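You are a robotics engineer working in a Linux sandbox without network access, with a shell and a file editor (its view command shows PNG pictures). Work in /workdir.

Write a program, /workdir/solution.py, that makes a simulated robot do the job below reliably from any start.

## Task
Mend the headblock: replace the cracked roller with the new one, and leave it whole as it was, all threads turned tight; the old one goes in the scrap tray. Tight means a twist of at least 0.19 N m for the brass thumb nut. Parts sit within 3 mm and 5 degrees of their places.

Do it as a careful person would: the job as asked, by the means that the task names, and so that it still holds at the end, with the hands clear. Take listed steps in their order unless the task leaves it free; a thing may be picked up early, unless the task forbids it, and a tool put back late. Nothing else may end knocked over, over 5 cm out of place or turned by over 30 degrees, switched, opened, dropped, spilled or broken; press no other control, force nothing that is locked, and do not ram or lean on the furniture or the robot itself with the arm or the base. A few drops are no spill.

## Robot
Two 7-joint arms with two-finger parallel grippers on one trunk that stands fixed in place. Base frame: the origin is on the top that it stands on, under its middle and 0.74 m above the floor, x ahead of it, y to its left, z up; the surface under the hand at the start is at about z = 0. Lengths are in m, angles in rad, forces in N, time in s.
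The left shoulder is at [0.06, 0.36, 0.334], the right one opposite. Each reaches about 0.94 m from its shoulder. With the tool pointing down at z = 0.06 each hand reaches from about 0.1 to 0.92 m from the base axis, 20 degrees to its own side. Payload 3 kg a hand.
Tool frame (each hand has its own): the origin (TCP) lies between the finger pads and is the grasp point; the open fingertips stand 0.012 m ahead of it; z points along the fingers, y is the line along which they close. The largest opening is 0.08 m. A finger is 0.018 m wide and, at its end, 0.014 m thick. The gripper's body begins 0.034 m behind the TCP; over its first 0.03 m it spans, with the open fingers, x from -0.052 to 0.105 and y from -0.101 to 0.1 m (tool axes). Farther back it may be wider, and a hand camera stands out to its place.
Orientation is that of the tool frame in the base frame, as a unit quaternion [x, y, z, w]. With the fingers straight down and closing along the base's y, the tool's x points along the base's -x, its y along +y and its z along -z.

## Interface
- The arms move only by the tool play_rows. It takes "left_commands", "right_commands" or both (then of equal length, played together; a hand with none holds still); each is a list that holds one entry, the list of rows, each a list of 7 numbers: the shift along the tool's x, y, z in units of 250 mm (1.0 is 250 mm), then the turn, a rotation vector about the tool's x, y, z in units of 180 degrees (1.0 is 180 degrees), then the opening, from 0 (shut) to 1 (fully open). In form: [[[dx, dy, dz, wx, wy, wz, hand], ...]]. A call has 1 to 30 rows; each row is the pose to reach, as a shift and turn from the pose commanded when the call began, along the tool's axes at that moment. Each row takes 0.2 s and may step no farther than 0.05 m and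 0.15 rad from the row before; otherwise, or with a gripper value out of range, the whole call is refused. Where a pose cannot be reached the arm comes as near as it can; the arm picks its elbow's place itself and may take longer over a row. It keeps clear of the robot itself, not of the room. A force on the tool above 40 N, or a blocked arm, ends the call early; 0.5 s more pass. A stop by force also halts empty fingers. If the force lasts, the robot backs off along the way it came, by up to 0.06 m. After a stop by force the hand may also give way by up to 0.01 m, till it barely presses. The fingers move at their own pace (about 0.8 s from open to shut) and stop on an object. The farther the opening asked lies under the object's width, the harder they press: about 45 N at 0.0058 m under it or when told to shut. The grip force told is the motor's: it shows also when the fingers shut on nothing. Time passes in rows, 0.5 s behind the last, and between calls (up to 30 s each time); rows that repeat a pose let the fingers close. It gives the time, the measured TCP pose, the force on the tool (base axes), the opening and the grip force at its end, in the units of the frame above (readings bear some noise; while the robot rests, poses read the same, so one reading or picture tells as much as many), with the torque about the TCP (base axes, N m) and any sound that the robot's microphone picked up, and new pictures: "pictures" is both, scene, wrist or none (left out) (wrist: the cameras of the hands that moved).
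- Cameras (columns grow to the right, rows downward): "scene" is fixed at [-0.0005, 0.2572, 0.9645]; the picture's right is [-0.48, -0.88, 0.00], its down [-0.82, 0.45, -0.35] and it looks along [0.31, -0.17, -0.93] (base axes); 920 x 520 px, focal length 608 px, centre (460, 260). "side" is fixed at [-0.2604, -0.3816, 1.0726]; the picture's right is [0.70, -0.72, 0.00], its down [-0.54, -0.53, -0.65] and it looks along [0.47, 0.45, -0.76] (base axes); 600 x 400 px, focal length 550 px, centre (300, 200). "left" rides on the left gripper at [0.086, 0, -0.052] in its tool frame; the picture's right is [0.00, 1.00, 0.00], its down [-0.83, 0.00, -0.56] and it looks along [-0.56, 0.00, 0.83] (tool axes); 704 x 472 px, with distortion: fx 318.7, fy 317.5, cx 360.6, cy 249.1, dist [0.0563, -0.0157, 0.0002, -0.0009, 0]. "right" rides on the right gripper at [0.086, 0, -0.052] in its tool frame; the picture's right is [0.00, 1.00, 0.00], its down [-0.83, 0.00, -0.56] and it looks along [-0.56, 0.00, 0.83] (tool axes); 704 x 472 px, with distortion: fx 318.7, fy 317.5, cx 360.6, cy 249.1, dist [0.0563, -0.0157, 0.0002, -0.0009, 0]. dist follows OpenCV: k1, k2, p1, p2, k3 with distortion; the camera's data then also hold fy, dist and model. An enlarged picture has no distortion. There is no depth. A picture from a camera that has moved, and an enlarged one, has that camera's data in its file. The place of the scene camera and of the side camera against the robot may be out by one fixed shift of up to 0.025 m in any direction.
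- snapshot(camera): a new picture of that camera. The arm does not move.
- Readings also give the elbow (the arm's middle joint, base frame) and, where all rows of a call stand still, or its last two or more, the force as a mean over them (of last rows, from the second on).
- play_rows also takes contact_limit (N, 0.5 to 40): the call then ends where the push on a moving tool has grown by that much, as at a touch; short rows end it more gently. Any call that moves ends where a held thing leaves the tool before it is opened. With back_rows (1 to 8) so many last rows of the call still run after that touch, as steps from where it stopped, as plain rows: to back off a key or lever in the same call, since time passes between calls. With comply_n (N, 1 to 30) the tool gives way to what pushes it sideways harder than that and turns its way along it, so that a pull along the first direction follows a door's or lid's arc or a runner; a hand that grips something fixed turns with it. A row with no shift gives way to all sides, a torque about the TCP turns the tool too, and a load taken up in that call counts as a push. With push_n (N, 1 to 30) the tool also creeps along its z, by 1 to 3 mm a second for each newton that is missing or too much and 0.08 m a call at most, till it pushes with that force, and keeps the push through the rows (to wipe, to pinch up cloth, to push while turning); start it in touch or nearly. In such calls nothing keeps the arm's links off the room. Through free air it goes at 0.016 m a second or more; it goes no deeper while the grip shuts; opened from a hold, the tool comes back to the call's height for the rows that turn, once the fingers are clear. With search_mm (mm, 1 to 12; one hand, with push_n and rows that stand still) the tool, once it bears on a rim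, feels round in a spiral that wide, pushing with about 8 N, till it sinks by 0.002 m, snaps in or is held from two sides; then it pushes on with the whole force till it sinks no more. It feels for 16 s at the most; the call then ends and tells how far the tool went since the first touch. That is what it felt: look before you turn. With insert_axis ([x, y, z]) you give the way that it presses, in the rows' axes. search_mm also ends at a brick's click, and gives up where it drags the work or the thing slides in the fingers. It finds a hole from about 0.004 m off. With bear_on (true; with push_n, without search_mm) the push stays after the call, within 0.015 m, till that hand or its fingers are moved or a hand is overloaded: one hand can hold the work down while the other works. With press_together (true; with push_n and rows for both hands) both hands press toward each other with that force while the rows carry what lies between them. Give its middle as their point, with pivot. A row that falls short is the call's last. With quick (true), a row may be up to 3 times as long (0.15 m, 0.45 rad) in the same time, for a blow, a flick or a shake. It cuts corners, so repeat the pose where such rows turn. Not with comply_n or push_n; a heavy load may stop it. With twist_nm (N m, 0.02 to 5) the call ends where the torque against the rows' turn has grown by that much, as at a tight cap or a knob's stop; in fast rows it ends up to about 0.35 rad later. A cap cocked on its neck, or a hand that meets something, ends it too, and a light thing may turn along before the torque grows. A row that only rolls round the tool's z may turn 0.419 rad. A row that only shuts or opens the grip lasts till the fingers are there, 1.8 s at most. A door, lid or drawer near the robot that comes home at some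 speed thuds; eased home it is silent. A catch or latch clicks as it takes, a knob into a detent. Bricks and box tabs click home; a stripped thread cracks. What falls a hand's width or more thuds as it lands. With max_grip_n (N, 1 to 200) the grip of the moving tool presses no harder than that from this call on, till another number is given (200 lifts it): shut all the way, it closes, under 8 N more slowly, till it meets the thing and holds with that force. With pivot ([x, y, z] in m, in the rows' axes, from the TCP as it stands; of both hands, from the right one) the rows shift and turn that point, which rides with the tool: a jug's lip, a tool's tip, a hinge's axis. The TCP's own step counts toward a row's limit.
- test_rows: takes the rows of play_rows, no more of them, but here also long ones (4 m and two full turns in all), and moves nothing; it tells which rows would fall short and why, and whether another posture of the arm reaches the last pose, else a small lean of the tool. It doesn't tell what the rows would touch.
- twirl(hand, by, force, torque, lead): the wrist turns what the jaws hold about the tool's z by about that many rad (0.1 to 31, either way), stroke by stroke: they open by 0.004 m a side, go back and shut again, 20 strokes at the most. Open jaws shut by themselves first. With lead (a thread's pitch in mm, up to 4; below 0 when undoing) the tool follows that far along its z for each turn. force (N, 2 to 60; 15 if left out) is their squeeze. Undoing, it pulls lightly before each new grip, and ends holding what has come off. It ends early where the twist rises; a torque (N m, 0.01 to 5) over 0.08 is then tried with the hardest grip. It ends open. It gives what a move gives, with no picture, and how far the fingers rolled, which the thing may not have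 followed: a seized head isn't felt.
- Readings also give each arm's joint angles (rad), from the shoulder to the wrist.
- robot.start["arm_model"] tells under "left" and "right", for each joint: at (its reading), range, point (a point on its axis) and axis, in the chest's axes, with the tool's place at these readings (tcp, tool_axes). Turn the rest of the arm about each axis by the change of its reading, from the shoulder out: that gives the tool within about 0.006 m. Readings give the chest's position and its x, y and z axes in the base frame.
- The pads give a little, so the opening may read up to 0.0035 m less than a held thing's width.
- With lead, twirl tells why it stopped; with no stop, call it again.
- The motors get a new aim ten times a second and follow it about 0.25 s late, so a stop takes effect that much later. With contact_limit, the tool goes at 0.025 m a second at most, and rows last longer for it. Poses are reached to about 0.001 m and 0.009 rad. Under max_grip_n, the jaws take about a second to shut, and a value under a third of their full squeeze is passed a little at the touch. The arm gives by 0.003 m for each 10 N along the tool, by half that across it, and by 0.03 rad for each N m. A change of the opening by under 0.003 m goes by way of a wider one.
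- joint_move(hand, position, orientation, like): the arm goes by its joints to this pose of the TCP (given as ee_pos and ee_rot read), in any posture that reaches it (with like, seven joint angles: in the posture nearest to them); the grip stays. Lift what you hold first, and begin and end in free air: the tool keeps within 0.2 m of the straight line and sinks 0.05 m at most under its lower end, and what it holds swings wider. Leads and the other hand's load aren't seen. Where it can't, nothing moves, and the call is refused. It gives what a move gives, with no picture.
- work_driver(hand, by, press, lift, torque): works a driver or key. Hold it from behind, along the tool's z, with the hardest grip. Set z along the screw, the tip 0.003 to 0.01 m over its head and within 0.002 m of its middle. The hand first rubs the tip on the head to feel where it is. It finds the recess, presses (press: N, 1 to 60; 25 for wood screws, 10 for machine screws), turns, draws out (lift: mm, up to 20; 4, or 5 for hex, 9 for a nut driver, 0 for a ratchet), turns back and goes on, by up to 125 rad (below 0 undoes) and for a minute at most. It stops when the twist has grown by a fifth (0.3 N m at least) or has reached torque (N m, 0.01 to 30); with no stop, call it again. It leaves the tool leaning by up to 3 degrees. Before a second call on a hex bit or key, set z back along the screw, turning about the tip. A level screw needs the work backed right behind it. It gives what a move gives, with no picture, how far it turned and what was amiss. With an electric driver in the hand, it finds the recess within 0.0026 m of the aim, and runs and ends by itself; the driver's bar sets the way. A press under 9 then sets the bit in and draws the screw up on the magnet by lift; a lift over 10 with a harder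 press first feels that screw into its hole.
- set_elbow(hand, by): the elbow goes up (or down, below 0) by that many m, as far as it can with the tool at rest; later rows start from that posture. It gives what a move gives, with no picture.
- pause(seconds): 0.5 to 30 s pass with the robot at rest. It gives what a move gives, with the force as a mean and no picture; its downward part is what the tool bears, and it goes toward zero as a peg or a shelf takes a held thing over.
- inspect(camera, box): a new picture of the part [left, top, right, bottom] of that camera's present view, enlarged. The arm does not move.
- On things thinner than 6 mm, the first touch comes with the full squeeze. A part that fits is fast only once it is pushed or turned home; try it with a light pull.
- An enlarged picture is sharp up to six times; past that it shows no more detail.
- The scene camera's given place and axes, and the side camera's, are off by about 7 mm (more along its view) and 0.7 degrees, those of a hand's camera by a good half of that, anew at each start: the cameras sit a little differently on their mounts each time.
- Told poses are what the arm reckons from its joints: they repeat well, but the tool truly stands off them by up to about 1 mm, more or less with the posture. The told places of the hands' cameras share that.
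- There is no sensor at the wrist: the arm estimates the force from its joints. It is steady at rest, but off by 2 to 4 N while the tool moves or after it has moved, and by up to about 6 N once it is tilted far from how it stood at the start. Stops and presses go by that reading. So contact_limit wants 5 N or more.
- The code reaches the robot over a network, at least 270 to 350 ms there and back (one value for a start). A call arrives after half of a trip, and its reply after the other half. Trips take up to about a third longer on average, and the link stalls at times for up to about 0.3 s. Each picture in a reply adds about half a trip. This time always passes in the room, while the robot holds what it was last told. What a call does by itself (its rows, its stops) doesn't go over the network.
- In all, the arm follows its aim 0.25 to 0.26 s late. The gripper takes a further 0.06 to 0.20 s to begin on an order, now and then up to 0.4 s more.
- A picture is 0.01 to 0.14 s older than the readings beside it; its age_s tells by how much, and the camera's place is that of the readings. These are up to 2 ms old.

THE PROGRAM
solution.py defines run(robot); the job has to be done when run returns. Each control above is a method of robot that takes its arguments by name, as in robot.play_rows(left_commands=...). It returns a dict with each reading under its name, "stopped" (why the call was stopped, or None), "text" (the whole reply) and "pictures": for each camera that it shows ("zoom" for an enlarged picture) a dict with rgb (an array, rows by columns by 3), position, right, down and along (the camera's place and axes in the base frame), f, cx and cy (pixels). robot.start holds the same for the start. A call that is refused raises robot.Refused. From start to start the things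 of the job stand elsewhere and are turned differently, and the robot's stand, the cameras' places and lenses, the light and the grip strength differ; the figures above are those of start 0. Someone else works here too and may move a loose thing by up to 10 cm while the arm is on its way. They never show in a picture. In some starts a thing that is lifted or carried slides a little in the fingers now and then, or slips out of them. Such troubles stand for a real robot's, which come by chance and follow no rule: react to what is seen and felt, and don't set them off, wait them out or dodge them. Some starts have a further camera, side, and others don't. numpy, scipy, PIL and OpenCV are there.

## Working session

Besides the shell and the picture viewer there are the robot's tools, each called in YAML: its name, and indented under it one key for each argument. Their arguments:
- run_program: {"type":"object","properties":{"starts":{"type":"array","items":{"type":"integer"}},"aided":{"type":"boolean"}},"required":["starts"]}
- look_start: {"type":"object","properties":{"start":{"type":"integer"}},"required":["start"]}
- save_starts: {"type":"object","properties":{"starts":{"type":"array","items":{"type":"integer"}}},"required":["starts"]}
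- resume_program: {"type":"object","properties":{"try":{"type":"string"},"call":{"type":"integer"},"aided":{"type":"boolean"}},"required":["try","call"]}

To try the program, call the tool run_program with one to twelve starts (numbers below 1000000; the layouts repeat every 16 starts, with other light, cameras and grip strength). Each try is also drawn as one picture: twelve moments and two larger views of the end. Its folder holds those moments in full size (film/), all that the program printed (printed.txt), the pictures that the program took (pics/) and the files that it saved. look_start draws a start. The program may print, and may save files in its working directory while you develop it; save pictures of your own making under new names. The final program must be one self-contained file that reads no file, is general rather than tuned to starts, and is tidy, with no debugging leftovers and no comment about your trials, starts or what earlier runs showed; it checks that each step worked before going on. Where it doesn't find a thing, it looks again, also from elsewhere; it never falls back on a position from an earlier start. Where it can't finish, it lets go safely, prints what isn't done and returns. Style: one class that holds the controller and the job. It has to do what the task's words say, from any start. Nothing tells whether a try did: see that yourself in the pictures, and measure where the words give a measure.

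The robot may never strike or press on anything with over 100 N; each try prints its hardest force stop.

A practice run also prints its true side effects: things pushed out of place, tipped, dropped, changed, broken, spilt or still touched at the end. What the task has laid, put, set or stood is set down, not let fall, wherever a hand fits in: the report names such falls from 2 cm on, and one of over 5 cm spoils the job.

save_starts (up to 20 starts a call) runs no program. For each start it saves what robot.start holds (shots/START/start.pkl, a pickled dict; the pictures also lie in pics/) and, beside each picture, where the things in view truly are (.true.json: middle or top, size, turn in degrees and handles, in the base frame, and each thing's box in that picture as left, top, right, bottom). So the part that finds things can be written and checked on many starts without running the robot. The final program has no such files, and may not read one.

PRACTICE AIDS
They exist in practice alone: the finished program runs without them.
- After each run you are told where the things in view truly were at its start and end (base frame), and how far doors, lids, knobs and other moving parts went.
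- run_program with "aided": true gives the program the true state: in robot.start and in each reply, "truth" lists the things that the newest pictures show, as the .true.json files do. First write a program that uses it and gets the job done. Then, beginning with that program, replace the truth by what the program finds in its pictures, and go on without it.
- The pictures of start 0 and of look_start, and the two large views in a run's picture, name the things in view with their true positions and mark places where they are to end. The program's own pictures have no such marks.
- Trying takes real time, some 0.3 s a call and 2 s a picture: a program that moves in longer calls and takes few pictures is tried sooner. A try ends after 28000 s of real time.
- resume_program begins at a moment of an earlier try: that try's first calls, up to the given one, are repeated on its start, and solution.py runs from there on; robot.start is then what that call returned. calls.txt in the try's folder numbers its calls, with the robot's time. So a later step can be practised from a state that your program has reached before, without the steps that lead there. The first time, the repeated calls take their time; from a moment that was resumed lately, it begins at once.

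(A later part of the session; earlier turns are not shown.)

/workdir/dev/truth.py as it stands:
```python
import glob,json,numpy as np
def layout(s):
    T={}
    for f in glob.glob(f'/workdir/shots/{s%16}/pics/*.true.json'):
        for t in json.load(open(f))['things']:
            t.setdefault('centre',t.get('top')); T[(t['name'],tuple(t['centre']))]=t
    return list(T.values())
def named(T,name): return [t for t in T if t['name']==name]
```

```bash
cd /workdir && cat dev/c_motion.py
```

```text
# ---------------------------------------------------------------- the controller and the job

PITCH = 0.001
THREAD = 0.0058
SQUEEZE, UNDOING_SQUEEZE = 38, 48
TABLE, TABLE_REACH = np.array([0.33, 0.03, 0.0]), (0.33, 0.55)
PECKS = [np.zeros(3)] * 2 + [radius * heading(angle) for radius, count in ((0.001, 6), (0.002, 10))
                             for angle in np.arange(count) * 2 * np.pi / count]
STATIONS = [((0.28, 0.05, 0.36), 0, 20), ((0.3, -0.15, 0.42), 90, 30), ((0.3, 0.12, 0.4), 90, 10)]
MORE_STATIONS = [((0.28, 0.2, 0.34), 45, 10), ((0.34, 0.05, 0.36), 170, 15), ((0.32, -0.18, 0.36), 10, 20)]
CALIBRATION_STATIONS = [(0, 0.21, 0), (0, 0.125, 0.025), (60, 0.15, 0), (120, 0.14, 0.01), (180, 0.125, 0.025), (180, 0.2, 0)]


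class Trouble(Exception):
    """A step could not be done."""


def part(name, shape, seat, seated=True):
    """A part of the job. On its seat (in the headblock's frame) it may stand proud; off it, it has a pose or is lost."""
    return SimpleNamespace(name=name, shape=shape, seat=seat, seated=seated, proud=0.0, pose=None, lost=False)


class HeadblockMender:
    def __init__(self, robot):
        self.robot = robot
        self.state = robot.start
        self.arms = {hand: read_arm(robot.start, hand) for hand in SIDE}
        self.aims = {hand: self.measured(hand) for hand in SIDE}
        self.doubt = {hand: 1.0 for hand in SIDE}
        self.openings = {hand: FULL_OPENING for hand in SIDE}
        self.hand = 'right'
        self.mount = np.zeros(6)
        self.views = []
        self.empty = np.zeros(ROOM.shape[:3], bool)
        self.block = self.leaflet = self.scrap_tray = self.spares_tray = None
        self.nuts = [part('nut', NUT, stud + NUT_SEAT * UP) for stud in STUDS]
        self.cover = part('cover', COVER, COVER_SEAT * UP)
        self.old_roller = part('cracked roller', OLD_ROLLER, SPINDLE + ROLLER_SEAT * UP)
        self.new_roller = part('new roller', NEW_ROLLER, SPINDLE + ROLLER_SEAT * UP, seated=False)
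        self.parts = self.nuts + [self.cover, self.old_roller, self.new_roller]
        self.cover_bearing = 0.0
        self.held = self.grip = None

    # ------------------------------------------------------------ readings and rows

    def call(self, control, **arguments):
        reply = getattr(self.robot, control)(**arguments)
        if 'left_ee_pos' in reply:
            self.state = reply
        return reply

    def reading(self, name, hand=None):
        return np.array(self.state[f'{hand or self.hand}_{name}'])

    def measured(self, hand=None):
        return placed(self.reading('ee_pos', hand), Rotation.from_quat(self.reading('ee_rot', hand)).as_matrix())

    @property
    def aim(self):
        """The pose last commanded, which the rows of the next call start from."""
        return self.aims[self.hand]

    @property
    def arm(self):
        return self.arms[self.hand]

    def rows(self, poses, openings):
        rows, last = [], np.zeros(3)
        for pose, opening in zip(poses, openings):
            turn = turn_between(self.aim.axes, pose.axes)
            the_long_way = turn * (1 - 2 * np.pi / max(np.linalg.norm(turn), 1e-6))
            last = turn if np.linalg.norm(turn - last) < np.pi else the_long_way
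            rows.append([*((pose.at - self.aim.at) @ self.aim.axes / 0.25), *(last / np.pi), opening / FULL_OPENING])
        return [np.array(rows).tolist()]

    def play(self, poses, openings=None, touching=False, **limits):
        """Plays the poses; tells whether the tool got to the last one."""
        openings = openings or [self.openings[self.hand]] * len(poses)
        for first in range(0, len(poses), 30):
            batch, grips = poses[first:first + 30], openings[first:first + 30]
            start = self.aim
            reply = self.call('play_rows', **{f'{self.hand}_commands': self.rows(batch, grips)}, **limits)
            self.openings[self.hand] = grips[-1]
            end, now = batch[-1], self.measured()
            off = turn_between(end.axes, now.axes)
            if reply['stopped'] or np.linalg.norm(now.at - end.at) > 0.005 or np.linalg.norm(off) > 0.05:
                self.note('stop', reply['stopped'], now.at, end.at, self.reading('wrist_force'))  # dev
                way = end.at - start.at
                if 'contact_limit' in limits and self.still_held():
                    now = placed(start.at + way * ((now.at - start.at) @ way) / (way @ way), end.axes)
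                self.aims[self.hand], self.doubt[self.hand] = now, 1.0
                self.check_hold()
                return False
            self.doubt[self.hand] += 0.01 + (np.linalg.norm(end.at - start.at) / 0.2) ** 2
            gain = 0.0 if touching else self.doubt[self.hand] / (self.doubt[self.hand] + 1)
            self.doubt[self.hand] *= 1 - gain
            self.aims[self.hand] = placed(end.at + gain * (now.at - end.at), end.axes @ turned(min(gain, 0.25) * off))
            self.check_hold()
        return True

    def still_held(self):
        return not self.held or self.reading('gripper_width') > self.held.shape.widths[0] - 0.003

    def check_hold(self):
        if not self.still_held():
            part, self.held = self.held, None
            part.lost = not part.seated
            part.pose = placed(at_height(self.aim.at, part.shape.half[2]), spun(bearing_of(part.pose)))
            raise Trouble(f'the {part.name} slipped out of the fingers')

    @property
    def load(self):
        """The held part as a box in the tool's frame."""
        if self.held:
            corners = carried(self.grip, corners_of(self.held.shape))
            return (*self.grip.at[:2], *np.ptp(corners, axis=0)[:2] / 2, corners[:, 2].max())
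        return None

    def shift(self, point, axes=None, step=0.04, **limits):
        goal = placed(point, self.aim.axes if axes is None else axes)
        return self.play(glide(self.aim, goal, step), **limits)

    def set_jaws(self, opening, **limits):
        self.play([self.aim], [opening], touching=True, **limits)
        return float(self.reading('gripper_width'))

    def in_reach(self, poses):
        poses = poses[::-1][::int(np.ceil(len(poses) / 30))][::-1]
        rows = self.rows(poses, [self.openings[self.hand]] * len(poses))
        return 'fall short' not in self.call('test_rows', **{f'{self.hand}_commands': rows})['text']

    def swing(self, pose, posture):
        """Goes to the pose by the joints; tells whether the robot agreed to."""
        try:
            reply = self.call('joint_move', hand=self.hand, position=pose.at.tolist(), like=posture.tolist(),
                              orientation=Rotation.from_matrix(pose.axes).as_quat().tolist())
        except self.robot.Refused:
            return False
        there = not reply['stopped'] and np.linalg.norm(self.measured().at - pose.at) < 0.004
        self.aims[self.hand], self.doubt[self.hand] = pose if there else self.measured(), 0.5
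        self.check_hold()
        return there

    # ------------------------------------------------------------ planning and travel

    def other_balls(self):
        other = next(hand for hand in SIDE if hand != self.hand)
        return arm_balls(self.arms[other], self.reading('joint angles', other))

    def follow(self, postures, sequences):
        """The postures after each pose of the sequences, and the least margin on each."""
        margins, visited, other = np.inf, [], self.other_balls()
        for poses in zip(*sequences):
            postures, miss = inverse(self.arm, postures, np.array([pose.at for pose in poses]),
                                     np.array([pose.axes for pose in poses]))
            margin = np.where(miss < 0.002, posture_margin(self.arm, postures, other), -0.05 - miss)
            margins = np.minimum(margins, margin)
            visited.append(postures)
        return visited, margins

    def plans(self, sequences, costs, tops, opening, wanted=0.015):
        """Ranks sequences of poses, best first, each with the posture that suits it."""
        swivels = np.array([-0.4, 0.0, 0.4, 0.8])
        repeated = [sequence for sequence in sequences for _ in swivels]
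        seeds = [seed_posture(self.arm, sequence[0], swivel) for sequence in sequences for swivel in swivels]
        visited, margins = self.follow(np.array(seeds), repeated)
        margins = margins.reshape(len(sequences), -1)
        scores = np.minimum(margins, 0.025) - 0.002 * np.abs(swivels - 0.3)
        found = []
        for index, (sequence, cost) in enumerate(zip(sequences, costs)):
            best = scores[index].argmax()
            if margins[index, best] < -0.012:
                continue
            room = min(hand_margin(pose, opening, tops, self.load) for pose in sequence)
            found.append(SimpleNamespace(
                index=index, poses=sequence, posture=visited[0][index * len(swivels) + best], room=room,
                margin=margins[index, best], score=scores[index, best] + min(room, wanted) - cost))
        return sorted(found, key=lambda plan: -plan.score)

    def route(self, goal, sweep, tops):
        """Up, across and down to the goal, no higher than the things on the way ask for."""
        opening = float(self.reading('gripper_width'))
        start = self.aim
        ends = min(hand_margin(pose, opening, tops, self.load) for pose in (start, goal))
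        for height in np.arange(min(start.at[2], goal.at[2]), 0.46, 0.02):
            first = placed(at_height(start.at, max(height, start.at[2])), start.axes)
            last = placed(at_height(goal.at, max(height, goal.at[2])), goal.axes)
            across = glide(first, last, sweep=sweep)
            fine = glide(first, last, step=0.015, sweep=sweep)
            if min(hand_margin(pose, opening, tops, self.load) for pose in fine) >= min(0.02, ends - 0.001):
                break
        rise = glide(start, first) if first.at[2] > start.at[2] + 1e-4 else []
        sink = glide(last, goal) if last.at[2] > goal.at[2] + 1e-4 else []
        return rise + across + sink

    def travel(self, plan, tops):
        """Brings the hand to the plan's first pose, in a posture that can do the rest."""
        goal, posture = plan.poses[0], self.reading('joint angles')
        sweep = wrapped(yaw_of(goal.axes) - yaw_of(self.aim.axes))
        bearings = (plan.posture[0] + plan.posture[2]) - (posture[0] + posture[2])
        by_joints = self.arm.side * (bearings - (plan.posture[6] - posture[6]))
        sweep += 2 * np.pi * np.round((by_joints - sweep) / (2 * np.pi))
        path = self.route(goal, sweep, tops)
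        rest = plan.poses[1:]
        start_margin = posture_margin(self.arm, posture, self.other_balls())[0]
        if self.follow(posture, [path + rest])[1][0] > min(plan.margin, start_margin, 0.012) - 0.004:
            if self.in_reach(path + rest):
                return self.play(path)
        return self.change_posture(plan, tops) and (not rest or self.in_reach(rest))

    def change_posture(self, plan, tops):
        goal, opening = plan.poses[0], float(self.reading('gripper_width'))
        for height in np.arange(min(self.aim.at[2], goal.at[2]), 0.46, 0.03):
            ends = [placed(at_height(pose.at, max(height, pose.at[2])), pose.axes) for pose in (self.aim, goal)]
            first = inverse(self.arm, self.reading('joint angles'), ends[0].at, ends[0].axes)[0][0]
            last = inverse(self.arm, plan.posture, ends[1].at, ends[1].axes)[0][0]
            _, _, tcps, tools = forward(self.arm, np.linspace(first, last, 20))
            if min(hand_margin(placed(tcp, tool), opening, tops, self.load) for tcp, tool in zip(tcps, tools)) > 0.03 \
                    and tcps[:, 2].min() > 0.07:
                break
        if ends[0].at[2] > self.aim.at[2] + 1e-4:
            self.shift(ends[0].at)
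        return self.swing(ends[1], last) and (ends[1].at[2] < goal.at[2] + 1e-4 or self.shift(goal.at, goal.axes))

    def go(self, plans, tops):
        """Travels to the start of the best plan that the robot can follow."""
        for plan in plans[:6]:
            self.note('plan', plan.index, 'margin %.3f room %.3f' % (plan.margin, plan.room), plan.poses[-1].at, 'yaw %.0f' % np.degrees(yaw_of(plan.poses[0].axes)))  # dev
            if self.travel(plan, tops):
                return plan
        raise Trouble('the arm finds no way there')

    def park(self, hand):
        """Folds an arm away, high up, with the flat of its shoulder toward the work."""
        working, self.hand = self.hand, hand
        posture = np.array([0.6, -0.1, -0.86, 1.75, -0.08, 1.45, -0.8])
        _, _, tcp, tool = forward(self.arm, posture)
        self.shift(at_height(self.aim.at, max(self.aim.at[2], 0.42)))
        parked = self.swing(placed(tcp[0], tool[0]), posture)
        self.hand = working
        return parked
```

```bash
cd /workdir && sed -n 1,420p dev/d_job.py
```

```text
    # ------------------------------------------------------------ what stands where

    def seat_of(self, part):
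        bearing = bearing_of(self.block)
        if part is self.cover:
            bearing = self.cover_bearing + wrapped(bearing - self.cover_bearing, np.pi)
        return placed(carried(self.block, part.seat + part.proud * UP), spun(bearing))

    def pose_of(self, part):
        return self.seat_of(part) if part.seated else part.pose

    def floor_at(self, point):
        trays = ((SCRAP_TRAY, self.scrap_tray), (SPARES_TRAY, self.spares_tray))
        return TRAY_FLOOR * any(pose and over(point, shape, pose) for shape, pose in trays)

    def stands_well(self, part):
        """Whether a loose part stands upright on the table or in a tray."""
        bottom = part.pose.at[2] - part.shape.half[2]
        return tilt_of(part.pose) < 0.12 and abs(bottom - self.floor_at(part.pose.at)) < 0.0035

    def tops(self, *without):
        """Points on the tops of all that the hand has to miss."""
        things = [(BLOCK, self.block), (LEAFLET, self.leaflet), (SCRAP_TRAY, self.scrap_tray), (SPARES_TRAY, self.spares_tray)]
        things += [(part.shape, self.pose_of(part)) for part in self.parts if self.block and part is not self.held]
        things = [(shape, pose) for shape, pose in things if pose]
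        levels = np.cumprod(~self.empty, axis=2).sum(2)
        others = (ROOM[:, :, 0] + 0.015 * levels[..., None] * UP)[levels > 0]
        for shape, pose in things:
            others = others[~over(others, shape, pose, 0.02)]
        skipped = [self.pose_of(part).at for part in without]
        return np.vstack([others] + [carried(pose, shape.tops) for shape, pose in things
                                     if not any(np.array_equal(pose.at, at) for at in skipped)])

    # ------------------------------------------------------------ looking

    def look(self):
        """A view from the working hand. It also brings up to date how a held part sits in the fingers."""
        view = view_of(self.call('snapshot', camera=self.hand)['pictures'][self.hand], self.mount)
        self.shot = getattr(self, 'shot', 0) + 1; self.note('look', self.shot, self.measured().at)  # dev
        self.record()  # dev
        tool = self.measured()
        for side in (-1, 1):
            hide(view, carried(tool, finger_corners(self.reading('gripper_width'), side)))
        self.check_hold()
        if self.held:
            found = in_fingers(view, self.held.shape, tool, self.grip)
            self.note('grip', self.held.name, 'q %.2f' % found.quality, np.kron(np.eye(2), tool.axes.T) @ gap_between(joined(tool, self.grip), found) * [1e3, 1e3, 1e3, 57, 57, 57], 'w', self.reading('gripper_width'), self.true(self.held, found))  # dev
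            if found.quality > 0.45:
                self.grip = within(tool, found)
            hide(view, carried(joined(tool, self.grip), corners_of(self.held.shape)))
        self.empty |= seen_empty(view)
        return view

    def look_down_on(self, point, height, yaw=None, ahead=0.0):
        """A view of the point from about that height, with the camera looking toward yaw if one is given."""
        yaws = np.radians(np.arange(0, 360, 30)) if yaw is None else yaw + np.radians([0, -15, 15, -30, 30])
        wanted = yaw_of(self.aim.axes) if yaw is None else yaw
        choices = [(turn, lift) for turn in yaws for lift in (0, 0.04, 0.09)]
        poses = [[placed(at_height(point, height + lift) + ahead * heading(turn), pointing_down(turn))] for turn, lift in choices]
        costs = [0.005 * abs(wrapped(turn - wanted)) + 0.1 * lift for turn, lift in choices]
        tops = self.tops()
        self.go(self.plans(poses, costs, tops, FULL_OPENING), tops)
        return self.look()

    def look_around(self, point):
        """Views of the point from two or more sides."""
        views, first = [], yaw_of(self.aim.axes)
        self.openings[self.hand] = FULL_OPENING
        for turn in np.radians([0, 80, -80, 180]):
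            if len(views) < 3:
                with suppress(Trouble):
                    views.append(self.look_down_on(point, 0.16, first + turn))
        return views

    def believable(self, found, shape, least):
        """The good sightings, leaving out what is only printed on the leaflet."""
        self.note('sight', [name for name, value in globals().items() if value is shape], *['| %s c%.2f q%.2f t%.0f' % (pose.at, pose.colour, pose.quality, np.degrees(tilt_of(pose))) for pose in found])  # dev
        return [pose for pose in found if pose.merit > least
                and (shape is LEAFLET or not self.leaflet or not over(pose.at, LEAFLET, self.leaflet))]

    def sight(self, views, shape, middle, reach, yaws=(0.0,), least=0.3):
        return self.believable(sightings(views, shape, middle, reach, yaws), shape, least)

    def survey(self, stations=STATIONS):
        """Looks over the whole table from high up."""
        self.openings[self.hand] = FULL_OPENING
        self.shift(at_height(self.aim.at, max(self.aim.at[2], 0.2 if self.leaflet else 0.38)))
        tops, self.views = self.tops(), []
        self.empty[:] = False
        for point, yaw, lean in stations:
            pose = placed(point, pointing_down(np.radians(yaw), np.radians(lean)))
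            plans = self.plans([[pose]], [0], tops, FULL_OPENING)
            if plans and self.travel(plans[0], tops):
                self.views.append(self.look())
        if not self.views:
            raise Trouble('the camera gets no view of the table')
        self.map_table()

    def map_table(self):
        half_turn = np.radians(np.arange(0, 180, 8))
        for name, shape, yaws in (('leaflet', LEAFLET, np.radians(np.arange(-160, -19, 4))),
                                  ('scrap_tray', SCRAP_TRAY, half_turn), ('spares_tray', SPARES_TRAY, half_turn)):
            found = [pose for pose in self.sight(self.views, shape, TABLE, TABLE_REACH, yaws, 0.15) if pose.colour > 0.65]
            if found:
                setattr(self, name, found[0])

    def block_shape(self):
        if not self.cover.seated:
            return BLOCK
        return closed_block([nut.seat + nut.proud * UP if nut.seated else None for nut in self.nuts])

    def find_block(self, views, reach=0.14):
        """Looks for the headblock around its last place; tells whether it showed."""
        shape, yaws = self.block_shape(), bearing_of(self.block) + np.radians(np.arange(-48, 49, 4))
        found = self.sight(views, shape, self.block.at, reach, yaws if self.cover.seated else np.append(yaws, yaws + np.pi), 0.12)
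        found = max(found + [refined(views, shape, self.block, 0.003, turn=0.02)], key=lambda pose: pose.quality)
        self.note('block', 'q %.2f' % found.quality, found.at, (found.at - self.block.at) * 1e3, 'turn %.2f' % np.degrees(wrapped(bearing_of(found) - bearing_of(self.block))), self.true(SimpleNamespace(name='headblock'), found))  # dev
        if found.quality > 0.35:
            self.block = placed(at_height(found.at, 0), found.axes)
        return found.quality > 0.35

    def unclaimed(self, part, found):
        """The sightings that are not those of another part."""
        others = [self.pose_of(other) for other in self.parts if other is not part and other.shape is part.shape and not other.lost]
        return [pose for pose in found if all(np.linalg.norm(pose.at - other.at) > 0.012 for other in others)]

    def place_at(self, part, pose):
        """Notes where a part lies; of its two like ends, each stays the one that it was."""
        turn = wrapped(bearing_of(pose) - bearing_of(part.pose)) if part.pose else 0.0
        part.pose = placed(pose.at, pose.axes @ spun(np.pi * (abs(turn) > np.pi / 2)))

    def find_upright(self, part, views, middle, reach):
        """Looks for a part that stands on the table or in a tray; tells whether it showed."""
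        shape = part.shape
        found = self.unclaimed(part, self.sight(views, shape, at_height(middle, shape.half[2] + 0.002), reach, shape.yaws))
        if not found:
            return False
        best = min((pose for pose in found if pose.merit > 0.7 * found[0].merit), key=lambda pose: apart(pose.at, middle))
        best = placed(at_height(best.at, self.floor_at(best.at) + shape.half[2]), best.axes)
        self.place_at(part, refined(views, shape, best, 0.003, turn=0.02 * (shape is COVER)))
        return True

    def find_fallen(self, part, views, middle, reach):
        """Looks for a part that may lie anyhow; tells whether it showed."""
        found = self.unclaimed(part, self.believable(tumbled(views, part.shape, middle, reach), part.shape, 0.4))
        if found:
            self.place_at(part, found[0])
            if part.shape.rounds and part.shape is not NUT and tilt_of(part.pose) > np.pi / 2:
                part.pose.axes = part.pose.axes @ turned([np.pi, 0, 0])
        return bool(found)

    def measure(self, part, views, span):
        """The part's pose, fitted afresh near its last one."""
        level = part.seated or self.stands_well(part)
        rise = 0.006 if part.seated and part.shape is NUT else 0.001 if level else 0.002
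        return refined(views, part.shape, self.pose_of(part), span, rise, 0.015 * (part is self.cover), 0 if level else 0.03)

    def find(self, part, views):
        """Looks for a part around its last place; tells whether it showed."""
        if part.seated:
            return self.find_block(views)
        if self.stands_well(part):
            return self.find_upright(part, views, part.pose.at, 0.14)
        return self.measure(part, views, 0.003).quality > 0.45

    def search(self, part):
        """Looks for a part all over the table, from more places if need be."""
        for stations in (STATIONS, MORE_STATIONS):
            self.survey(stations)
            block_shows = self.find_block(self.views, 0.25)
            if block_shows if part.seated else self.find_upright(part, self.views, TABLE, TABLE_REACH):
                return
            if not part.seated and self.find_fallen(part, self.views, TABLE, TABLE_REACH):
                return
        raise Trouble(f'the {part.name} is not to be seen')

    def prepare(self):
        """Finds the headblock and, by looking at it from all sides, how the camera sits on the hand."""
        self.mount[:] = 0
        shape = self.block_shape()
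        for stations in (STATIONS, MORE_STATIONS):
            self.survey(stations)
            found = self.sight(self.views, shape, TABLE, TABLE_REACH, np.radians(np.arange(0, 180, 6)), 0.1)
            found = [pose for pose in found if pose.colour > 0.6]
            if found:
                break
        else:
            raise Trouble('the headblock is not to be seen')
        self.block, views, guesses = found[0], [], []
        front = wrapped(bearing_of(self.block) + np.pi / 2, np.pi)
        for turn, height, ahead in CALIBRATION_STATIONS:
            with suppress(Trouble):
                view = self.look_down_on(self.block.at, height, front + np.radians(turn), ahead)
                yaws = bearing_of(self.block) + np.radians(np.arange(-32, 33, 4))
                for pose in self.sight([view], shape, self.block.at, 0.13, yaws, 0.2)[:1]:
                    self.block = placed(at_height(pose.at, 0), pose.axes)
                    views.append(view)
                    guesses.append(self.block)
        if len(views) < 4:
            raise Trouble('the camera gets too few views of the headblock')
        self.block = calibrate(views, shape, guesses)
        qualities = [fit([view], shape, self.block, np.zeros(6), rounds=1).quality for view in views]
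        self.note('mount', np.degrees(self.mount[:3]), self.mount[3:] * 1e3, np.array(qualities), self.block.at)  # dev
        if min(qualities) < 0.45:
            raise Trouble('the views of the headblock disagree')
        self.cover_bearing = bearing_of(self.block)
        self.map_table()
        if not self.find_upright(self.new_roller, self.views, TABLE, TABLE_REACH):
            self.search(self.new_roller)

    # ------------------------------------------------------------ taking and putting down

    def lower(self, goal, beyond=0.0, step=0.005):
        """Goes down to the goal, or a little beyond, till it touches; tells how far above the goal it ended."""
        self.shift(goal.at - beyond * UP, goal.axes, step, touching=True, contact_limit=6)
        gap = self.measured().at[2] - goal.at[2]
        self.note('lower', 'gap %.1f' % (gap * 1e3), 'off', ((self.measured().at - goal.at)[:2] * 1e3).round(1), self.reading('wrist_force'))  # dev
        return gap

    def grasp_pose(self, part, pose, yaw):
        """Where the tool holds the part well, with the fingertips short of what the part lies on."""
        half = part.shape.half[2]
        above = half if tilt_of(pose) < 0.5 else 0.004
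        return placed(pose.at + max(above + 0.0005, FINGERTIP + 0.002 - depth_of(part.shape, pose.axes)) * UP, pointing_down(yaw))

    def yaws_for(self, part, pose, on_seat):
        """The yaws of the hand at which its fingers fit around the part; the top of a tipped one is to face the camera."""
        if part is self.cover:
            return bearing_of(pose) + np.array([0, np.pi])
        if part.shape is not NUT and on_seat:
            return bearing_of(self.block) + np.radians([55, 62, 70, 235, 242, 250])
        tilt, away = tilt_of(pose), np.arctan2(-pose.axes[1, 2], -pose.axes[0, 2])
        if 0.2 < tilt < np.pi - 0.2:
            either_way = tilt < 0.4 or part.shape is not NUT and tilt > 1.3
            return away + np.radians([0, -8, 8] + [180, 172, 188] * int(either_way))
        return np.radians(np.arange(0, 360, 22.5))

    def approach(self, poses, part, height, strokes=0):
        """Travels to that height over one of the poses. With strokes (1: undoing, -1: doing up) the hand
        is given the widest swing that there is room for. Returns the pose and that swing."""
        tops, opening = self.tops(*([] if part is self.held else [part])), 2 * part.shape.half[1] + 0.012
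        if strokes:
            tops = tops[~over(tops, BLOCK, self.block)]
        ranked = []
        for eighths in (6, 5, 4, 3, 2, 1) if strokes else (0,):
            turns = strokes * np.arange(1, 2 * eighths + 1) * np.pi / 8
            sequences = [[raised(pose, height), raised(pose, 0.03), pose] + [placed(pose.at, spun(turn) @ pose.axes) for turn in turns]
                         for pose in poses]
            costs = [0.001 * abs(wrapped(yaw_of(pose.axes) - yaw_of(self.aim.axes))) + 0.002 * (6 - eighths) for pose in poses]
            plans = self.plans(sequences, costs, tops, opening)
            for plan in plans:
                plan.swing = eighths * np.pi / 4
            ranked = sorted(ranked + plans[:2 if strokes else 6], key=lambda plan: -plan.score)
            if len(ranked) > 3 and min(ranked[0].margin, ranked[0].room) > 0.012:
                break
        plan = self.go(ranked, self.tops())
        return plan.poses[2], plan.swing

    def close_in(self, part, strokes):
        """Brings the open hand just over the part, wherever it is now. Returns its pose and the hand's swing there."""
        for _ in range(4):
            planned = self.pose_of(part)
            self.openings[self.hand] = 2 * part.shape.half[1] + (0.011 if part is self.old_roller and part.seated else 0.016)
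            grasps = [self.grasp_pose(part, planned, yaw) for yaw in self.yaws_for(part, planned, part.seated)]
            grasp, swing = self.approach(grasps, part, 0.12, strokes)
            views = [self.look()]
            if not self.find(part, views):
                self.search(part)
                continue
            pose = self.pose_of(part)
            turn = wrapped(bearing_of(pose) - bearing_of(planned)) * (part.seated or part is self.cover)
            if apart(pose.at, planned.at) > 0.012 or abs(turn) > 0.15:
                continue
            hover = raised(self.grasp_pose(part, pose, yaw_of(grasp.axes) + turn), 0.04)
            self.shift(hover.at, hover.axes)
            views.append(self.look())
            found = self.measure(part, views, 0.002)
            self.note('fetch', part.name, 'q %.2f' % found.quality, found.at, (found.at - pose.at) * 1e3, self.true(part, found))  # dev
            if fit(views[1:], part.shape, found, np.zeros(6), rounds=1).quality > 0.35 and found.quality > 0.45:
                return found, swing
        part.pose, part.seated, part.lost = self.pose_of(part), False, True
        raise Trouble(f'the {part.name} is not where it seemed to be')

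    def fetch(self, part, strokes=0):
        """Finds the part and shuts the fingers on it. Returns the swing that the hand has there."""
        found, swing = self.close_in(part, strokes)
        yaw = yaw_of(self.aim.axes)
        if part is self.cover:
            yaw += wrapped(bearing_of(found) - yaw, np.pi)
        grasp = self.grasp_pose(part, found, yaw)
        self.shift(grasp.at + 0.022 * UP, grasp.axes)
        if self.lower(grasp) > 0.0018 and self.lower(grasp) > 0.0018:
            raise Trouble(f'the fingers meet something beside the {part.name}')
        width = self.set_jaws(0.0, max_grip_n=UNDOING_SQUEEZE if strokes > 0 else SQUEEZE)
        self.note('width', width, self.reading('finger_force'), self.reading('wrist_force'))  # dev
        if not part.shape.widths[0] < width < part.shape.widths[1]:
            raise Trouble(f'the fingers missed the {part.name}')
        tipped = np.arctan2(found.axes[:, 2] @ heading(yaw), found.axes[2, 2])
        other_end = part is self.cover and abs(wrapped(bearing_of(found) - yaw)) > np.pi / 2
        part.pose = placed(found.at, spun(yaw) @ turned([0, tipped, 0]) @ spun(np.pi * other_end))
        self.held, self.grip = part, within(placed(self.measured().at, grasp.axes), part.pose)
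        self.grip.at[1] = 0.0
        return swing

    def lift(self):
        """Takes the held part up, slowly and feeling, as it may be on a pin."""
        part, start = self.held, self.aim.at
        was_seated, part.seated = part.seated, False
        if not any(self.shift(start + 0.028 * UP, step=0.005, touching=True, contact_limit=9) for _ in range(2)):
            self.lower(placed(start, self.aim.axes))
            self.release()
            part.seated = was_seated
            raise Trouble(f'the {part.name} sticks')

    def tool_for(self, pose):
        """The pose of the tool that brings the held part to the given one."""
        axes = pose.axes @ self.grip.axes.T
        return placed(pose.at - axes @ self.grip.at, axes)

    def resting(self, point, yaw, lean):
        """The pose of the tool at which the held part touches down on the point, as upright as the hand can lean it."""
        shape, top = self.held.shape, self.grip.axes[:, 2]
        righting = wrapped(np.arctan2(top[0], -top[2]) - 0.35, 2 * np.pi if shape is NUT else np.pi) + 0.35
        axes = pointing_down(yaw, np.clip(righting + lean, -0.3, 0.75)) @ self.grip.axes
        tool = self.tool_for(placed(point + depth_of(shape, axes) * UP, axes))
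        tips = carried(tool, [(x, 0, FINGERTIP) for x in (-0.009, 0.009)])
        return raised(tool, max(point[2] + 0.0005 - tips[:, 2].min(), 0))

    def release(self, by=0.012):
        part, self.held = self.held, None
        pose = joined(self.measured(), self.grip)
        part.pose, part.lost = placed(pose.at, spun(bearing_of(pose))), tilt_of(pose) > 0.5
        self.set_jaws(min(2 * part.shape.half[1] + by, FULL_OPENING))

    def free_places(self, shape, yaws):
        """Bare places on the table, near the headblock and well apart: (point, yaw, cost)."""
        feet = [disc(0.1, 0, *arm.points[0, :2]) for arm in self.arms.values()] + [disc(0.07, 0)]
        tree = cKDTree(np.vstack([self.tops()] + feet)[:, :2])
        points = ROOM[12:50:2, 16:96:2, 0].reshape(-1, 3)
        points = points[np.all([apart(points, arm.points[0]) > 0.1 for arm in self.arms.values()], axis=0)]
        spine = np.linspace(-1, 1, 7) * (shape.half[0] - shape.half[1])
        places = []
        for yaw in yaws:
            room = tree.query((points[:, None] + np.outer(spine, heading(yaw)))[..., :2])[0].min(1) - shape.half[1]
            costs = 0.03 * apart(points, self.block.at) + 0.5 * np.maximum(0.045 - room, 0) + np.where(room < 0.015, np.inf, 0)
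            for _ in range(8):
                best = costs.argmin()
                if np.isfinite(costs[best]):
                    places.append((points[best], yaw, costs[best]))
                costs = np.where(apart(points, points[best]) < 0.05, np.inf, costs)
        return places

    def put_down(self, places, costs, shade):
        """Sets the held part down at the best of the places (point, yaw, lean), if the ground there shows that shade.
        Tells whether it did; a place that is not free is noted as taken."""
        shape, tops = self.held.shape, self.tops()
        rests = [self.resting(*place) for place in places]
        costs = [cost + 0.001 * abs(wrapped(place[1] - yaw_of(self.aim.axes))) for place, cost in zip(places, costs)]
        plans = self.plans([[raised(rest, 0.04), raised(rest, 0.004)] for rest in rests], costs, tops, 2 * shape.half[1] + 0.012)
        place = places[self.go(plans, tops).index]
        spot = placed(place[0], spun(place[1]))
        ground = carried(spot, slab(shape.half[0] + 0.004, shape.half[1] + 0.004, 0))
        for _ in range(3 if shows(self.look(), ground, shade) else 0):
            rest = self.resting(*place)
            self.shift(rest.at + 0.016 * UP, rest.axes)
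            if self.lower(rest, 0.004, 0.003) < 0.003:
                self.release()
                self.shift(self.aim.at + 0.05 * UP)
                return True
            self.look()
        self.shift(at_height(self.aim.at, self.resting(*place).at[2] + 0.04))
        self.empty[over(ROOM[:, :, 0], shape, spot, 0.01), :2] = False
        return False

    def set_aside(self):
        part, yaws = self.held, np.radians(np.arange(0, 360, 30))
        for _ in range(4):
            if part is self.cover:
                places = self.free_places(COVER, yaws)
            else:
                places = [(point, yaw, cost) for point, _, cost in self.free_places(part.shape, [0.0]) for yaw in yaws]
            if places and self.put_down([(point, yaw, 0.0) for point, yaw, _ in places], [cost for _, _, cost in places], 'table'):
                return
        raise Trouble(f'there is no room for the {part.name}')

    def recover(self, part):
        """Finds a part that was lost. Unless it has come to rest in its place, it is stood upright on the table."""
        for _ in range(5):
            views = self.look_around(part.pose.at)
            if not self.find_fallen(part, views, part.pose.at, 0.15):
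                self.search(part)
                continue
            part.lost = False
            off = part.pose.at - carried(self.block, part.seat)
            self.note('fallen', part.name, part.pose.at, 'tilt %.0f' % np.degrees(tilt_of(part.pose)), self.true(part, part.pose))  # dev
            if np.hypot(*off[:2]) < 0.004 and off[2] < 0.002 + THREAD * (part.shape is NUT) and tilt_of(part.pose) < 0.1:
                part.seated, part.proud = True, max(off[2], 0.0) * (part.shape is NUT)
                return
            if self.stands_well(part) or part is self.old_roller and self.in_scrap_tray():
                return
            self.fetch(part)
            self.lift()
            self.set_aside()
            if not part.lost:
                return
        raise Trouble(f'the {part.name} does not stand upright')

    # ------------------------------------------------------------ threads

    def roll(self, turn, rise=0.0, step=0.4, **limits):
        """Turns the hand about its own axis, anticlockwise from above; tells whether it got all the way."""
        count = int(np.ceil(abs(turn) / step))
        poses = [joined(self.aim, placed([0, 0, -share * rise], spun(-share * turn))) for share in np.arange(1, count + 1) / count]
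        return self.play(poses, touching=True, **limits)

    def regrip(self, turn, axis):
        """Lets go of the nut, turns the hand by that much about the stud's axis and takes the nut again."""
        nut, count = self.held, int(np.ceil(abs(turn) / 0.4))
        start = self.grasp_pose(nut, placed(at_height(axis, NUT_SEAT + nut.proud), np.eye(3)), yaw_of(self.aim.axes))
        poses = [placed(start.at, spun(share * turn) @ start.axes) for share in np.arange(count + 1) / count]
```

```bash
cd /workdir && sed -n 421,900p dev/d_job.py; cat dev/e_dev.py dev/f_run.py
```

```text
        self.play([self.aim] + poses + [poses[-1]] * 2, [0.037] * (count + 3) + [0.0], touching=True)
        self.note('regrip', self.reading('gripper_width'), self.measured().at, self.reading('wrist_force'), self.reading('wrist_torque')[2])  # dev
        if not NUT.widths[0] < self.reading('gripper_width') < NUT.widths[1]:
            raise Trouble('the fingers lost the nut')

    def seen_proud(self):
        """How far above its seat the nut in the fingers is seen to stand."""
        self.look()
        return joined(self.measured(), self.grip).at[2] - NUT_SEAT

    def is_free(self):
        """Tries with a light pull whether the nut has left its thread."""
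        start, before = self.aim, self.measured().at[2]
        self.shift(start.at + 0.002 * UP, touching=True)
        self.note('pull', (self.measured().at[2] - before) * 1e3, self.reading('wrist_force'))  # dev
        if self.measured().at[2] - before > 0.0011:
            return True
        self.shift(start.at, touching=True)
        return False

    def unscrew(self, nut):
        """Undoes the nut, stroke by stroke, and ends holding it."""
        swing = self.fetch(nut, strokes=1)
        axis, undone, rise = self.aim.at, nut.pose.at[2] - NUT_SEAT, PITCH * swing / (2 * np.pi)
        for _ in range(int(3 * THREAD / rise)):
            nut.proud = np.clip(undone, 0, THREAD)
            if not self.roll(swing, min(THREAD - nut.proud, rise)):
                raise Trouble('the nut does not turn')
            undone += rise
            if undone > THREAD + 0.0008:
                seen = self.seen_proud()
                self.note('proud', seen * 1e3)  # dev
                if seen < THREAD - 0.001:
                    undone = seen
                elif self.is_free():
                    nut.proud = THREAD
                    return
            nut.proud = np.clip(undone, 0, THREAD)
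            self.regrip(-swing, axis)
        raise Trouble('the nut does not come off')

    def screw_tight(self, nut):
        """Turns the nut down until it is tight: the twist stays high, or the nut's corners force the jaws apart."""
        swing = self.fetch(nut, strokes=-1)
        axis, height, left = self.aim.at, nut.pose.at[2] - NUT_SEAT, swing
        idle, twists, narrowest = [self.reading('wrist_torque')[2]], None, self.reading('gripper_width')
        while height > -0.003:
            nut.proud = np.clip(height, 0, THREAD)
            if left < 0.04:
                self.regrip(swing, axis)
                idle.append(self.reading('wrist_torque')[2])
                left = swing
            before, feeling = yaw_of(self.aim.axes), twists is not None
            turn = min(left, 0.06) if feeling else left
            drop = min(nut.proud, PITCH * turn / (2 * np.pi))
            whole = self.roll(-turn, -drop, 0.4 if height > 0.0013 else 0.15, **({} if feeling else {'twist_nm': 0.26}))
            if not whole:
                turn = np.clip((before - yaw_of(self.aim.axes) + 0.1) % (2 * np.pi) - 0.1, 0, turn)
            left, height = left - turn, height - PITCH * turn / (2 * np.pi)
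            twist, width = self.reading('wrist_torque')[2] - np.median(idle), self.reading('gripper_width')
            self.note('turn', whole, 'h %.2f' % (height * 1e3), 'twist %.2f' % twist, 'base %.2f' % np.median(idle), feeling, width, self.reading('wrist_force'), [(t['centre'][2], t['yaw']) for t in self.state.get('truth', []) if 'nut' in t['name']])  # dev
            narrowest = min(narrowest, width)
            if feeling or not whole or twist > 0.26:
                twists = (twists or []) + [twist]
                if len(twists) > 2 and np.mean(twists[-3:]) > (0.2 if width > narrowest + 0.0007 else 0.33):
                    nut.proud = 0.0
                    return
                if len(twists) > 5 and np.mean(twists[-6:]) < 0.08:
                    twists = None
        raise Trouble('the nut does not get tight')

    # ------------------------------------------------------------ putting parts on their pins

    def look_beside_cover(self):
        """A view of the open headblock past the cover in the hand."""
        tool = self.tool_for(self.seat_of(self.cover))
        poses = [[placed(at_height(tool.at, height) + aside * tool.axes[:, 1], tool.axes)]
                 for aside in (-0.1, 0.1) for height in (0.12, 0.15)]
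        tops = self.tops()
        self.go(self.plans(poses, [0, 0.003] * 2, tops, 0.05), tops)
        return self.look()

    def hover_over_seat(self, part):
        """Brings the held part over its seat. Returns the pose that it is to have there, measured afresh."""
        for _ in range(4):
            views = [self.look_beside_cover()] if part is self.cover else []
            if views and not self.find_block(views):
                break
            planned, seat = self.block, self.seat_of(part)
            yaws = [bearing_of(seat)] if part is self.cover else self.yaws_for(part, seat, True)
            tool, _ = self.approach([self.tool_for(placed(seat.at, spun(yaw))) for yaw in yaws], part, 0.05)
            yaw = bearing_of(joined(tool, self.grip))
            views.append(self.look())
            if not self.find_block(views, 0.003 if part is self.cover else 0.14):
                break
            turn = wrapped(bearing_of(self.block) - bearing_of(planned))
            if apart(self.block.at, planned.at) > 0.008 or abs(turn) > 0.1:
                continue
            seat = self.seat_of(part)
            if part.shape is not NUT:
                return seat if part is self.cover else placed(seat.at, spun(yaw + turn))
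            stud = refined(views, STUD, placed(at_height(seat.at, 0), np.eye(3)), 0.0015)
            self.note('stud', 'q %.2f' % stud.quality, stud.at, (stud.at - seat.at)[:2] * 1e3)  # dev
            return placed(at_height(stud.at if stud.quality > 0.4 else seat.at, seat.at[2]), spun(yaw))
        raise Trouble(f'the seat of the {part.name} does not show')

    def mount_part(self, part):
        """Lowers the held part over its pin or pins, a little to the side if it catches, and lets go of it there."""
        seat = self.hover_over_seat(part)
        clear = {NUT_SEAT: 0.0065, COVER_SEAT: 0.016, ROLLER_SEAT: 0.026}[part.seat[2]] + 0.01
        for offset in PECKS:
            goal = self.tool_for(placed(seat.at + offset, seat.axes))
            self.shift(goal.at + clear * UP, goal.axes)
            gap = self.lower(goal, 0.004, 0.003)
            if gap > 0.0025:
                before = self.grip.at[2]
                self.look()
                gap -= self.grip.at[2] - before
            if abs(gap) < 0.0025:
                self.record()  # dev
                self.release(0.008)
                part.seated = True
                return
            self.shift(at_height(self.aim.at, goal.at[2] + clear), step=0.008, touching=True)
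        raise Trouble(f'the {part.name} does not go on')

    def check_seated(self, part):
        """Backs away from the part and makes sure by eye that it sits on its seat."""
        views = []
        for rise in (0.04, 0.08):
            self.shift(self.aim.at + rise * UP)
            views.append(self.look())
        seat = self.seat_of(part)
        found = refined(views, part.shape, seat, 0.002, 0.003, 0.01 * (part is self.cover), 0.02)
        self.note('seated', part.name, 'q %.2f' % found.quality, (found.at - seat.at) * 1e3, 'tilt %.1f' % np.degrees(tilt_of(found)), self.true(part, found))  # dev
        if found.quality < 0.4 or abs(found.at[2] - seat.at[2]) > 0.0018:
            part.pose, part.seated, part.lost = seat, False, True
            raise Trouble(f'the {part.name} does not sit right')

    # ------------------------------------------------------------ the steps of the job

    def take_off(self, part):
        if part.seated:
            self.unscrew(part) if part.shape is NUT else self.fetch(part)
            self.lift()
            self.set_aside()

    def find_open_block(self):
        if not self.find_block([self.look_down_on(self.block.at, 0.18)]):
            self.search(self.old_roller)

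    def find_scrap_tray(self):
        """Finds the scrap tray; returns a view of it from above."""
        for stations in (None,) if self.held else (None, STATIONS, MORE_STATIONS):
            if stations:
                self.survey(stations)
            if self.scrap_tray:
                view = self.look_down_on(self.scrap_tray.at, 0.13 if self.held else 0.18)
                found = self.sight([view], SCRAP_TRAY, self.scrap_tray.at, 0.14, np.radians(np.arange(0, 180, 8)), 0.2)
                if found and found[0].colour > 0.65:
                    self.scrap_tray = found[0]
                    return view
        raise Trouble('the scrap tray is not to be seen')

    def in_scrap_tray(self):
        pose = self.old_roller.pose
        return self.scrap_tray and over(pose.at, SCRAP_TRAY, self.scrap_tray, -0.008) and pose.at[2] < 0.026

    def is_scrapped(self):
        """Looks into the scrap tray; tells whether the cracked roller lies in it."""
        roller, views = self.old_roller, [self.find_scrap_tray()]
        if roller.seated:
            return False
        found = self.find_upright(roller, views, self.scrap_tray.at, 0.06) or self.find_fallen(roller, views, self.scrap_tray.at, 0.06)
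        return found and self.in_scrap_tray()

    def scrap_old_roller(self):
        if self.is_scrapped():
            return
        self.fetch(self.old_roller)
        self.lift()
        self.find_scrap_tray()
        spots = np.array([(x, y, TRAY_FLOOR) for x, y in ((0, 0), (-0.02, 0), (0.02, 0), (0, -0.015), (0, 0.015))])
        places = [(spot, yaw, lean) for spot in carried(self.scrap_tray, spots)
                  for yaw in np.radians(np.arange(0, 360, 30)) for lean in (0, 0.2, 0.4)]
        costs = [0.1 * apart(spot, self.scrap_tray.at) + 0.02 * lean for spot, _, lean in places]
        if not self.put_down(places, costs, 'red') or not self.is_scrapped():
            raise Trouble('the cracked roller is not in the scrap tray')

    def put_on(self, part):
        if not part.seated:
            self.fetch(part)
            self.lift()
            self.mount_part(part)
            if part.shape is not NUT:
                self.check_seated(part)

    def do_up(self, nut):
        self.put_on(nut)
        self.screw_tight(nut)
        self.release()
        self.check_seated(nut)

    def let_go(self):
        """Sets down what the hand carries and gets the hand clear."""
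        if self.held and not self.held.seated:
            try:
                self.shift(self.aim.at + 0.03 * UP, step=0.005, contact_limit=9)
                self.set_aside()
            except Trouble as trouble:
                print(f'While setting down: {trouble}.')
        if self.held:
            part = self.held
            if not part.seated:
                self.lower(placed(at_height(self.aim.at, FINGERTIP), self.aim.axes))
            self.release()
            part.lost = not part.seated
        if self.openings[self.hand] == 0 and self.reading('gripper_width') > 0.003:
            self.set_jaws(min(self.reading('gripper_width') + 0.01, FULL_OPENING))
        self.shift(at_height(self.aim.at, max(self.aim.at[2], 0.16)))

    def attempt(self, name, step, *arguments):
        """Does a step, starting it afresh after a trouble; tells whether it got done."""
        for _ in range(8):
            try:
                self.note('STEP', name)  # dev
                for part in self.parts:
                    if part.lost:
                        self.recover(part)
                step(*arguments)
                return True
            except Trouble as trouble:
                print(f'{name}: {trouble}.')
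                self.note('TROUBLE', trouble)  # dev
                self.let_go()
        return False

    def mend(self):
        steps = [('find the headblock', self.prepare),
                 ('take off the first nut', self.take_off, self.nuts[0]),
                 ('take off the second nut', self.take_off, self.nuts[1]),
                 ('take off the cover', self.take_off, self.cover),
                 ('look into the headblock', self.find_open_block),
                 ('put the cracked roller in the scrap tray', self.scrap_old_roller),
                 ('put the new roller on', self.put_on, self.new_roller),
                 ('put the cover on', self.put_on, self.cover),
                 ('do up the first nut', self.do_up, self.nuts[0]),
                 ('do up the second nut', self.do_up, self.nuts[1]),
                 ('see that the cracked roller is still in the tray', self.scrap_old_roller)]
        self.park('left')
        while steps and self.attempt(*steps[0]):
            steps.pop(0)
        self.let_go()
        print('Not done: ' + '; '.join(step[0] for step in steps) if steps else 'The headblock is mended.')

    def note(self, *what):  # dev
        np.set_printoptions(precision=4, suppress=True, linewidth=200)  # dev
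        with open('log.txt', 'a') as log:  # dev
            print('%.1f' % self.state['time_s'], *what, file=log)  # dev

    def record(self):  # dev
        import pickle  # dev
        keep = {key: value for key, value in self.__dict__.items() if key not in ('robot', 'views', 'state', 'arms')}  # dev
        keep['empty'] = np.packbits(self.empty)  # dev
        keep['state'] = {key: value for key, value in self.state.items() if key not in ('pictures', 'arm_model', 'text')}  # dev
        with open('states.pkl', 'ab') as out:  # dev
            pickle.dump(keep, out)  # dev

    def true(self, part, pose):  # dev
        things = [thing for thing in self.state.get('truth', []) if thing['name'].endswith(part.name) and 'centre' in thing]  # dev
        return 'true off %s' % (1e3 * min((pose.at - thing['centre'] for thing in things), key=np.linalg.norm)).round(1) if things else ''  # dev


def run(robot):
    HeadblockMender(robot).mend()
```

```bash
cd /workdir && ls; ls runs 2>/dev/null | tail -20; cat dev/lib.py dev/lg dev/moved.py dev/ed.py dev/build.py
```

```text
dev
pics
runs
shots
solution.py
start0
tmp
005_start0
005_start2
006_start0
007_start0
008_start0
009_start0
010_start0
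011_start0
012_start3
012_start5
012_start7
012_start9
013_start0
013_start5
014_start0
015_start0
016_start0
016_start1
016_start2
016_start5
import sys,pickle,glob,json,time
sys.path.insert(0,'/workdir/dev')
from truth import *
for _f in ('a_geom','b_vision'):
    exec(compile(open(f'/workdir/dev/{_f}.py').read(),_f+'.py','exec'))
np.set_printoptions(precision=4,suppress=True,linewidth=170)
def load(f):
    if f.endswith('.pkl'): return pickle.load(open(f,'rb'))
    p=json.load(open(f[:-4]+'.json')); p['rgb']=cv2.imread(f)[...,::-1].copy(); return p
def draw(view, items, zoom=3, pad=25, size=None):
    eye=eye_of(view); P=[]
    for shape,pose in items:
        p,_=edges_of(shape,(eye.at-pose.at)@pose.axes); P.append(project(view,carried(pose,p)))
    P=np.vstack(P); H,W=view.clear.shape; P=P[(P>0).all(1)&(P<[W,H]).all(1)]
    if not len(P): return np.zeros((size or 50,size or 50,3),np.uint8)
    lo=np.maximum(P.min(0)-pad,0).astype(int); hi=np.minimum(P.max(0)+pad,[W,H]).astype(int)
    im=(view.rgb*(0.6+0.4*view.clear[...,None]))[lo[1]:hi[1],lo[0]:hi[0],::-1].astype(np.uint8)
    if size: zoom=size/max(im.shape[:2])
    im=cv2.resize(im,None,fx=zoom,fy=zoom,interpolation=cv2.INTER_CUBIC)
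    for x,y in (P-lo+.5)*zoom-.5: cv2.circle(im,(int(round(x*8)),int(round(y*8))),8,(255,0,255),-1,cv2.LINE_AA,3)
    if size:
        o=np.zeros((size,size,3),np.uint8); im=im[:size,:size]; o[:im.shape[0],:im.shape[1]]=im; im=o
    return im
def sheet(ims,cols,out='/workdir/tmp/a.png'):
    h=max(i.shape[0] for i in ims); w=max(i.shape[1] for i in ims)
    ims=[np.pad(i,((0,h-i.shape[0]),(0,w-i.shape[1]),(0,0))) for i in ims]
    while len(ims)%cols: ims.append(ims[0]*0)
    cv2.imwrite(out,np.vstack([np.hstack(ims[i:i+cols]) for i in range(0,len(ims),cols)]))
def shp(**k): return shaped(**k)
def response(views, shape, poses):
    """mean contrast exactly on the model's edges"""
    tot=[]
    for v,p in zip(views,poses if isinstance(poses,list) else [poses]*len(views)):
        f=probe(v,shape,p,0)
        if f: tot.append(firmness(f.contrast[:,0]).mean()+0.002*f.change[:,0].mean())
    return np.mean(tot) if tot else 0
def tune(views, make, x0, steps, poses):
    from scipy.optimize import minimize
    x0=np.array(x0,float); steps=np.array(steps,float)
    r=minimize(lambda d:-response(views,make(*(x0+d*steps)),poses),np.zeros(len(x0)),method='Nelder-Mead',options=dict(initial_simplex=np.vstack([np.zeros(len(x0)),np.eye(len(x0))]),xatol=.02,fatol=1e-4))
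    return (x0+r.x*steps),-r.fun
def mk(f,mount,opening=.08):
    p=load(f); v=view_of(p,mount)
    if 'ee' in p:
        tool=placed(p['ee'][0],Rotation.from_quat(p['ee'][1]).as_matrix())
        for side in (-1,1): hide(v,carried(tool,finger_corners(opening,side)))
    return v
def states(d):
    out=[]
    with open(d+'/states.pkl','rb') as f:
        while True:
            try: out.append(pickle.load(f))
            except EOFError: return out
def shot(run,n,held=True):
    """view of look number n of a dev run, with its state"""
    d='/workdir/runs/'+run
    S=[s for s in states(d)]; seen={}
    for s in S: seen.setdefault(s['shot'],s)
    st=seen[n]; files=[f for f in sorted(glob.glob(d+'/pics/*_right.png'),key=lambda f:int(f.split('/')[-1].split('_')[0])) if not f.endswith('/000_right.png')]
    v=view_of(load(files[n-min(seen)]),S[-1]['mount']); r=st['state']
    v.tool=placed(r['right_ee_pos'],Rotation.from_quat(r['right_ee_rot']).as_matrix()); v.st=SimpleNamespace(**st); v.file=files[n-min(seen)]
    for side in (-1,1): hide(v,carried(v.tool,finger_corners(r['right_gripper_width'],side)))
    return v
def looks(run,pattern):
    """numbers of the looks after which a log line matches"""
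    import re; out=[]; n=0
    for l in open('/workdir/runs/'+run+'/log.txt'):
        w=l.split()
        if len(w)>2 and w[1]=='look': n=int(w[2])
        if re.search(pattern,l): out.append(n)
    return out
#!/bin/bash
# lg run t0 t1 [exclude regex]
awk -v a=$2 -v b=$3 '$1>=a && $1<=b' /workdir/runs/$1/log.txt | grep -v -E " (${4:-look|sight|regrip}) " | sed 's/stopped in row/row/; s/(right hand): the force on the tool changed by as much as was asked; the commanded pose now lies on the row.s line, as far along as the tool got/contact/; s/; the commanded pose is now the measured one//; s/(right hand)//; s/  */ /g' | cut -c1-190
exec(open('/workdir/dev/lib.py').read())
for run in sys.argv[1:]:
    print(run); last={}
    for st in states('/workdir/runs/'+run):
        for t in st['state'].get('truth',[]):
            if 'centre' not in t or not any(k in t['name'] for k in ('leaflet','headblock','tray','tile','shirt','tin')): continue
            v=np.array(t['centre'][:2]+[t.get('yaw',0)]); n=t['name']
            if n in last and (np.abs(v-last[n][0])>[0.0015,0.0015,1.5]).any(): print('  ',n,last[n][1],'->',st['state']['time_s'],last[n][0],v); last[n]=(v,st['state']['time_s'])
            else: last[n]=(last.get(n,(v,))[0],st['state']['time_s'])
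def edit(p,*pairs):
    p='/workdir/dev/'+p+'.py'; s=open(p).read()
    for a,b in pairs:
        assert s.count(a)==1,(a,s.count(a)); s=s.replace(a,b)
    open(p,'w').write(s)
def between(p,a,b,new):
    p='/workdir/dev/'+p+'.py'; s=open(p).read()
    assert s.count(a)==1,(a,s.count(a)); i=s.index(a); j=s.index(b,i+1)
    open(p,'w').write(s[:i]+new+s[j:])
import sys,re
final=len(sys.argv)>1
R=lambda n:open(f'/workdir/dev/{n}.py').read().strip('\n')
s=R('a_geom')+'\n\n\n'+R('b_vision')+'\n\n\n'+R('c_motion')+'\n\n'+R('d_job')+'\n'+('' if final else '\n'+R('e_dev')+'\n')+'\n\n'+R('f_run')+'\n'
if final: s=''.join(l for l in s.splitlines(True) if not l.rstrip().endswith('# dev'))
compile(s,'solution.py','exec'); open('/workdir/solution.py','w').write(s); print(len(s.splitlines()),'lines')
```

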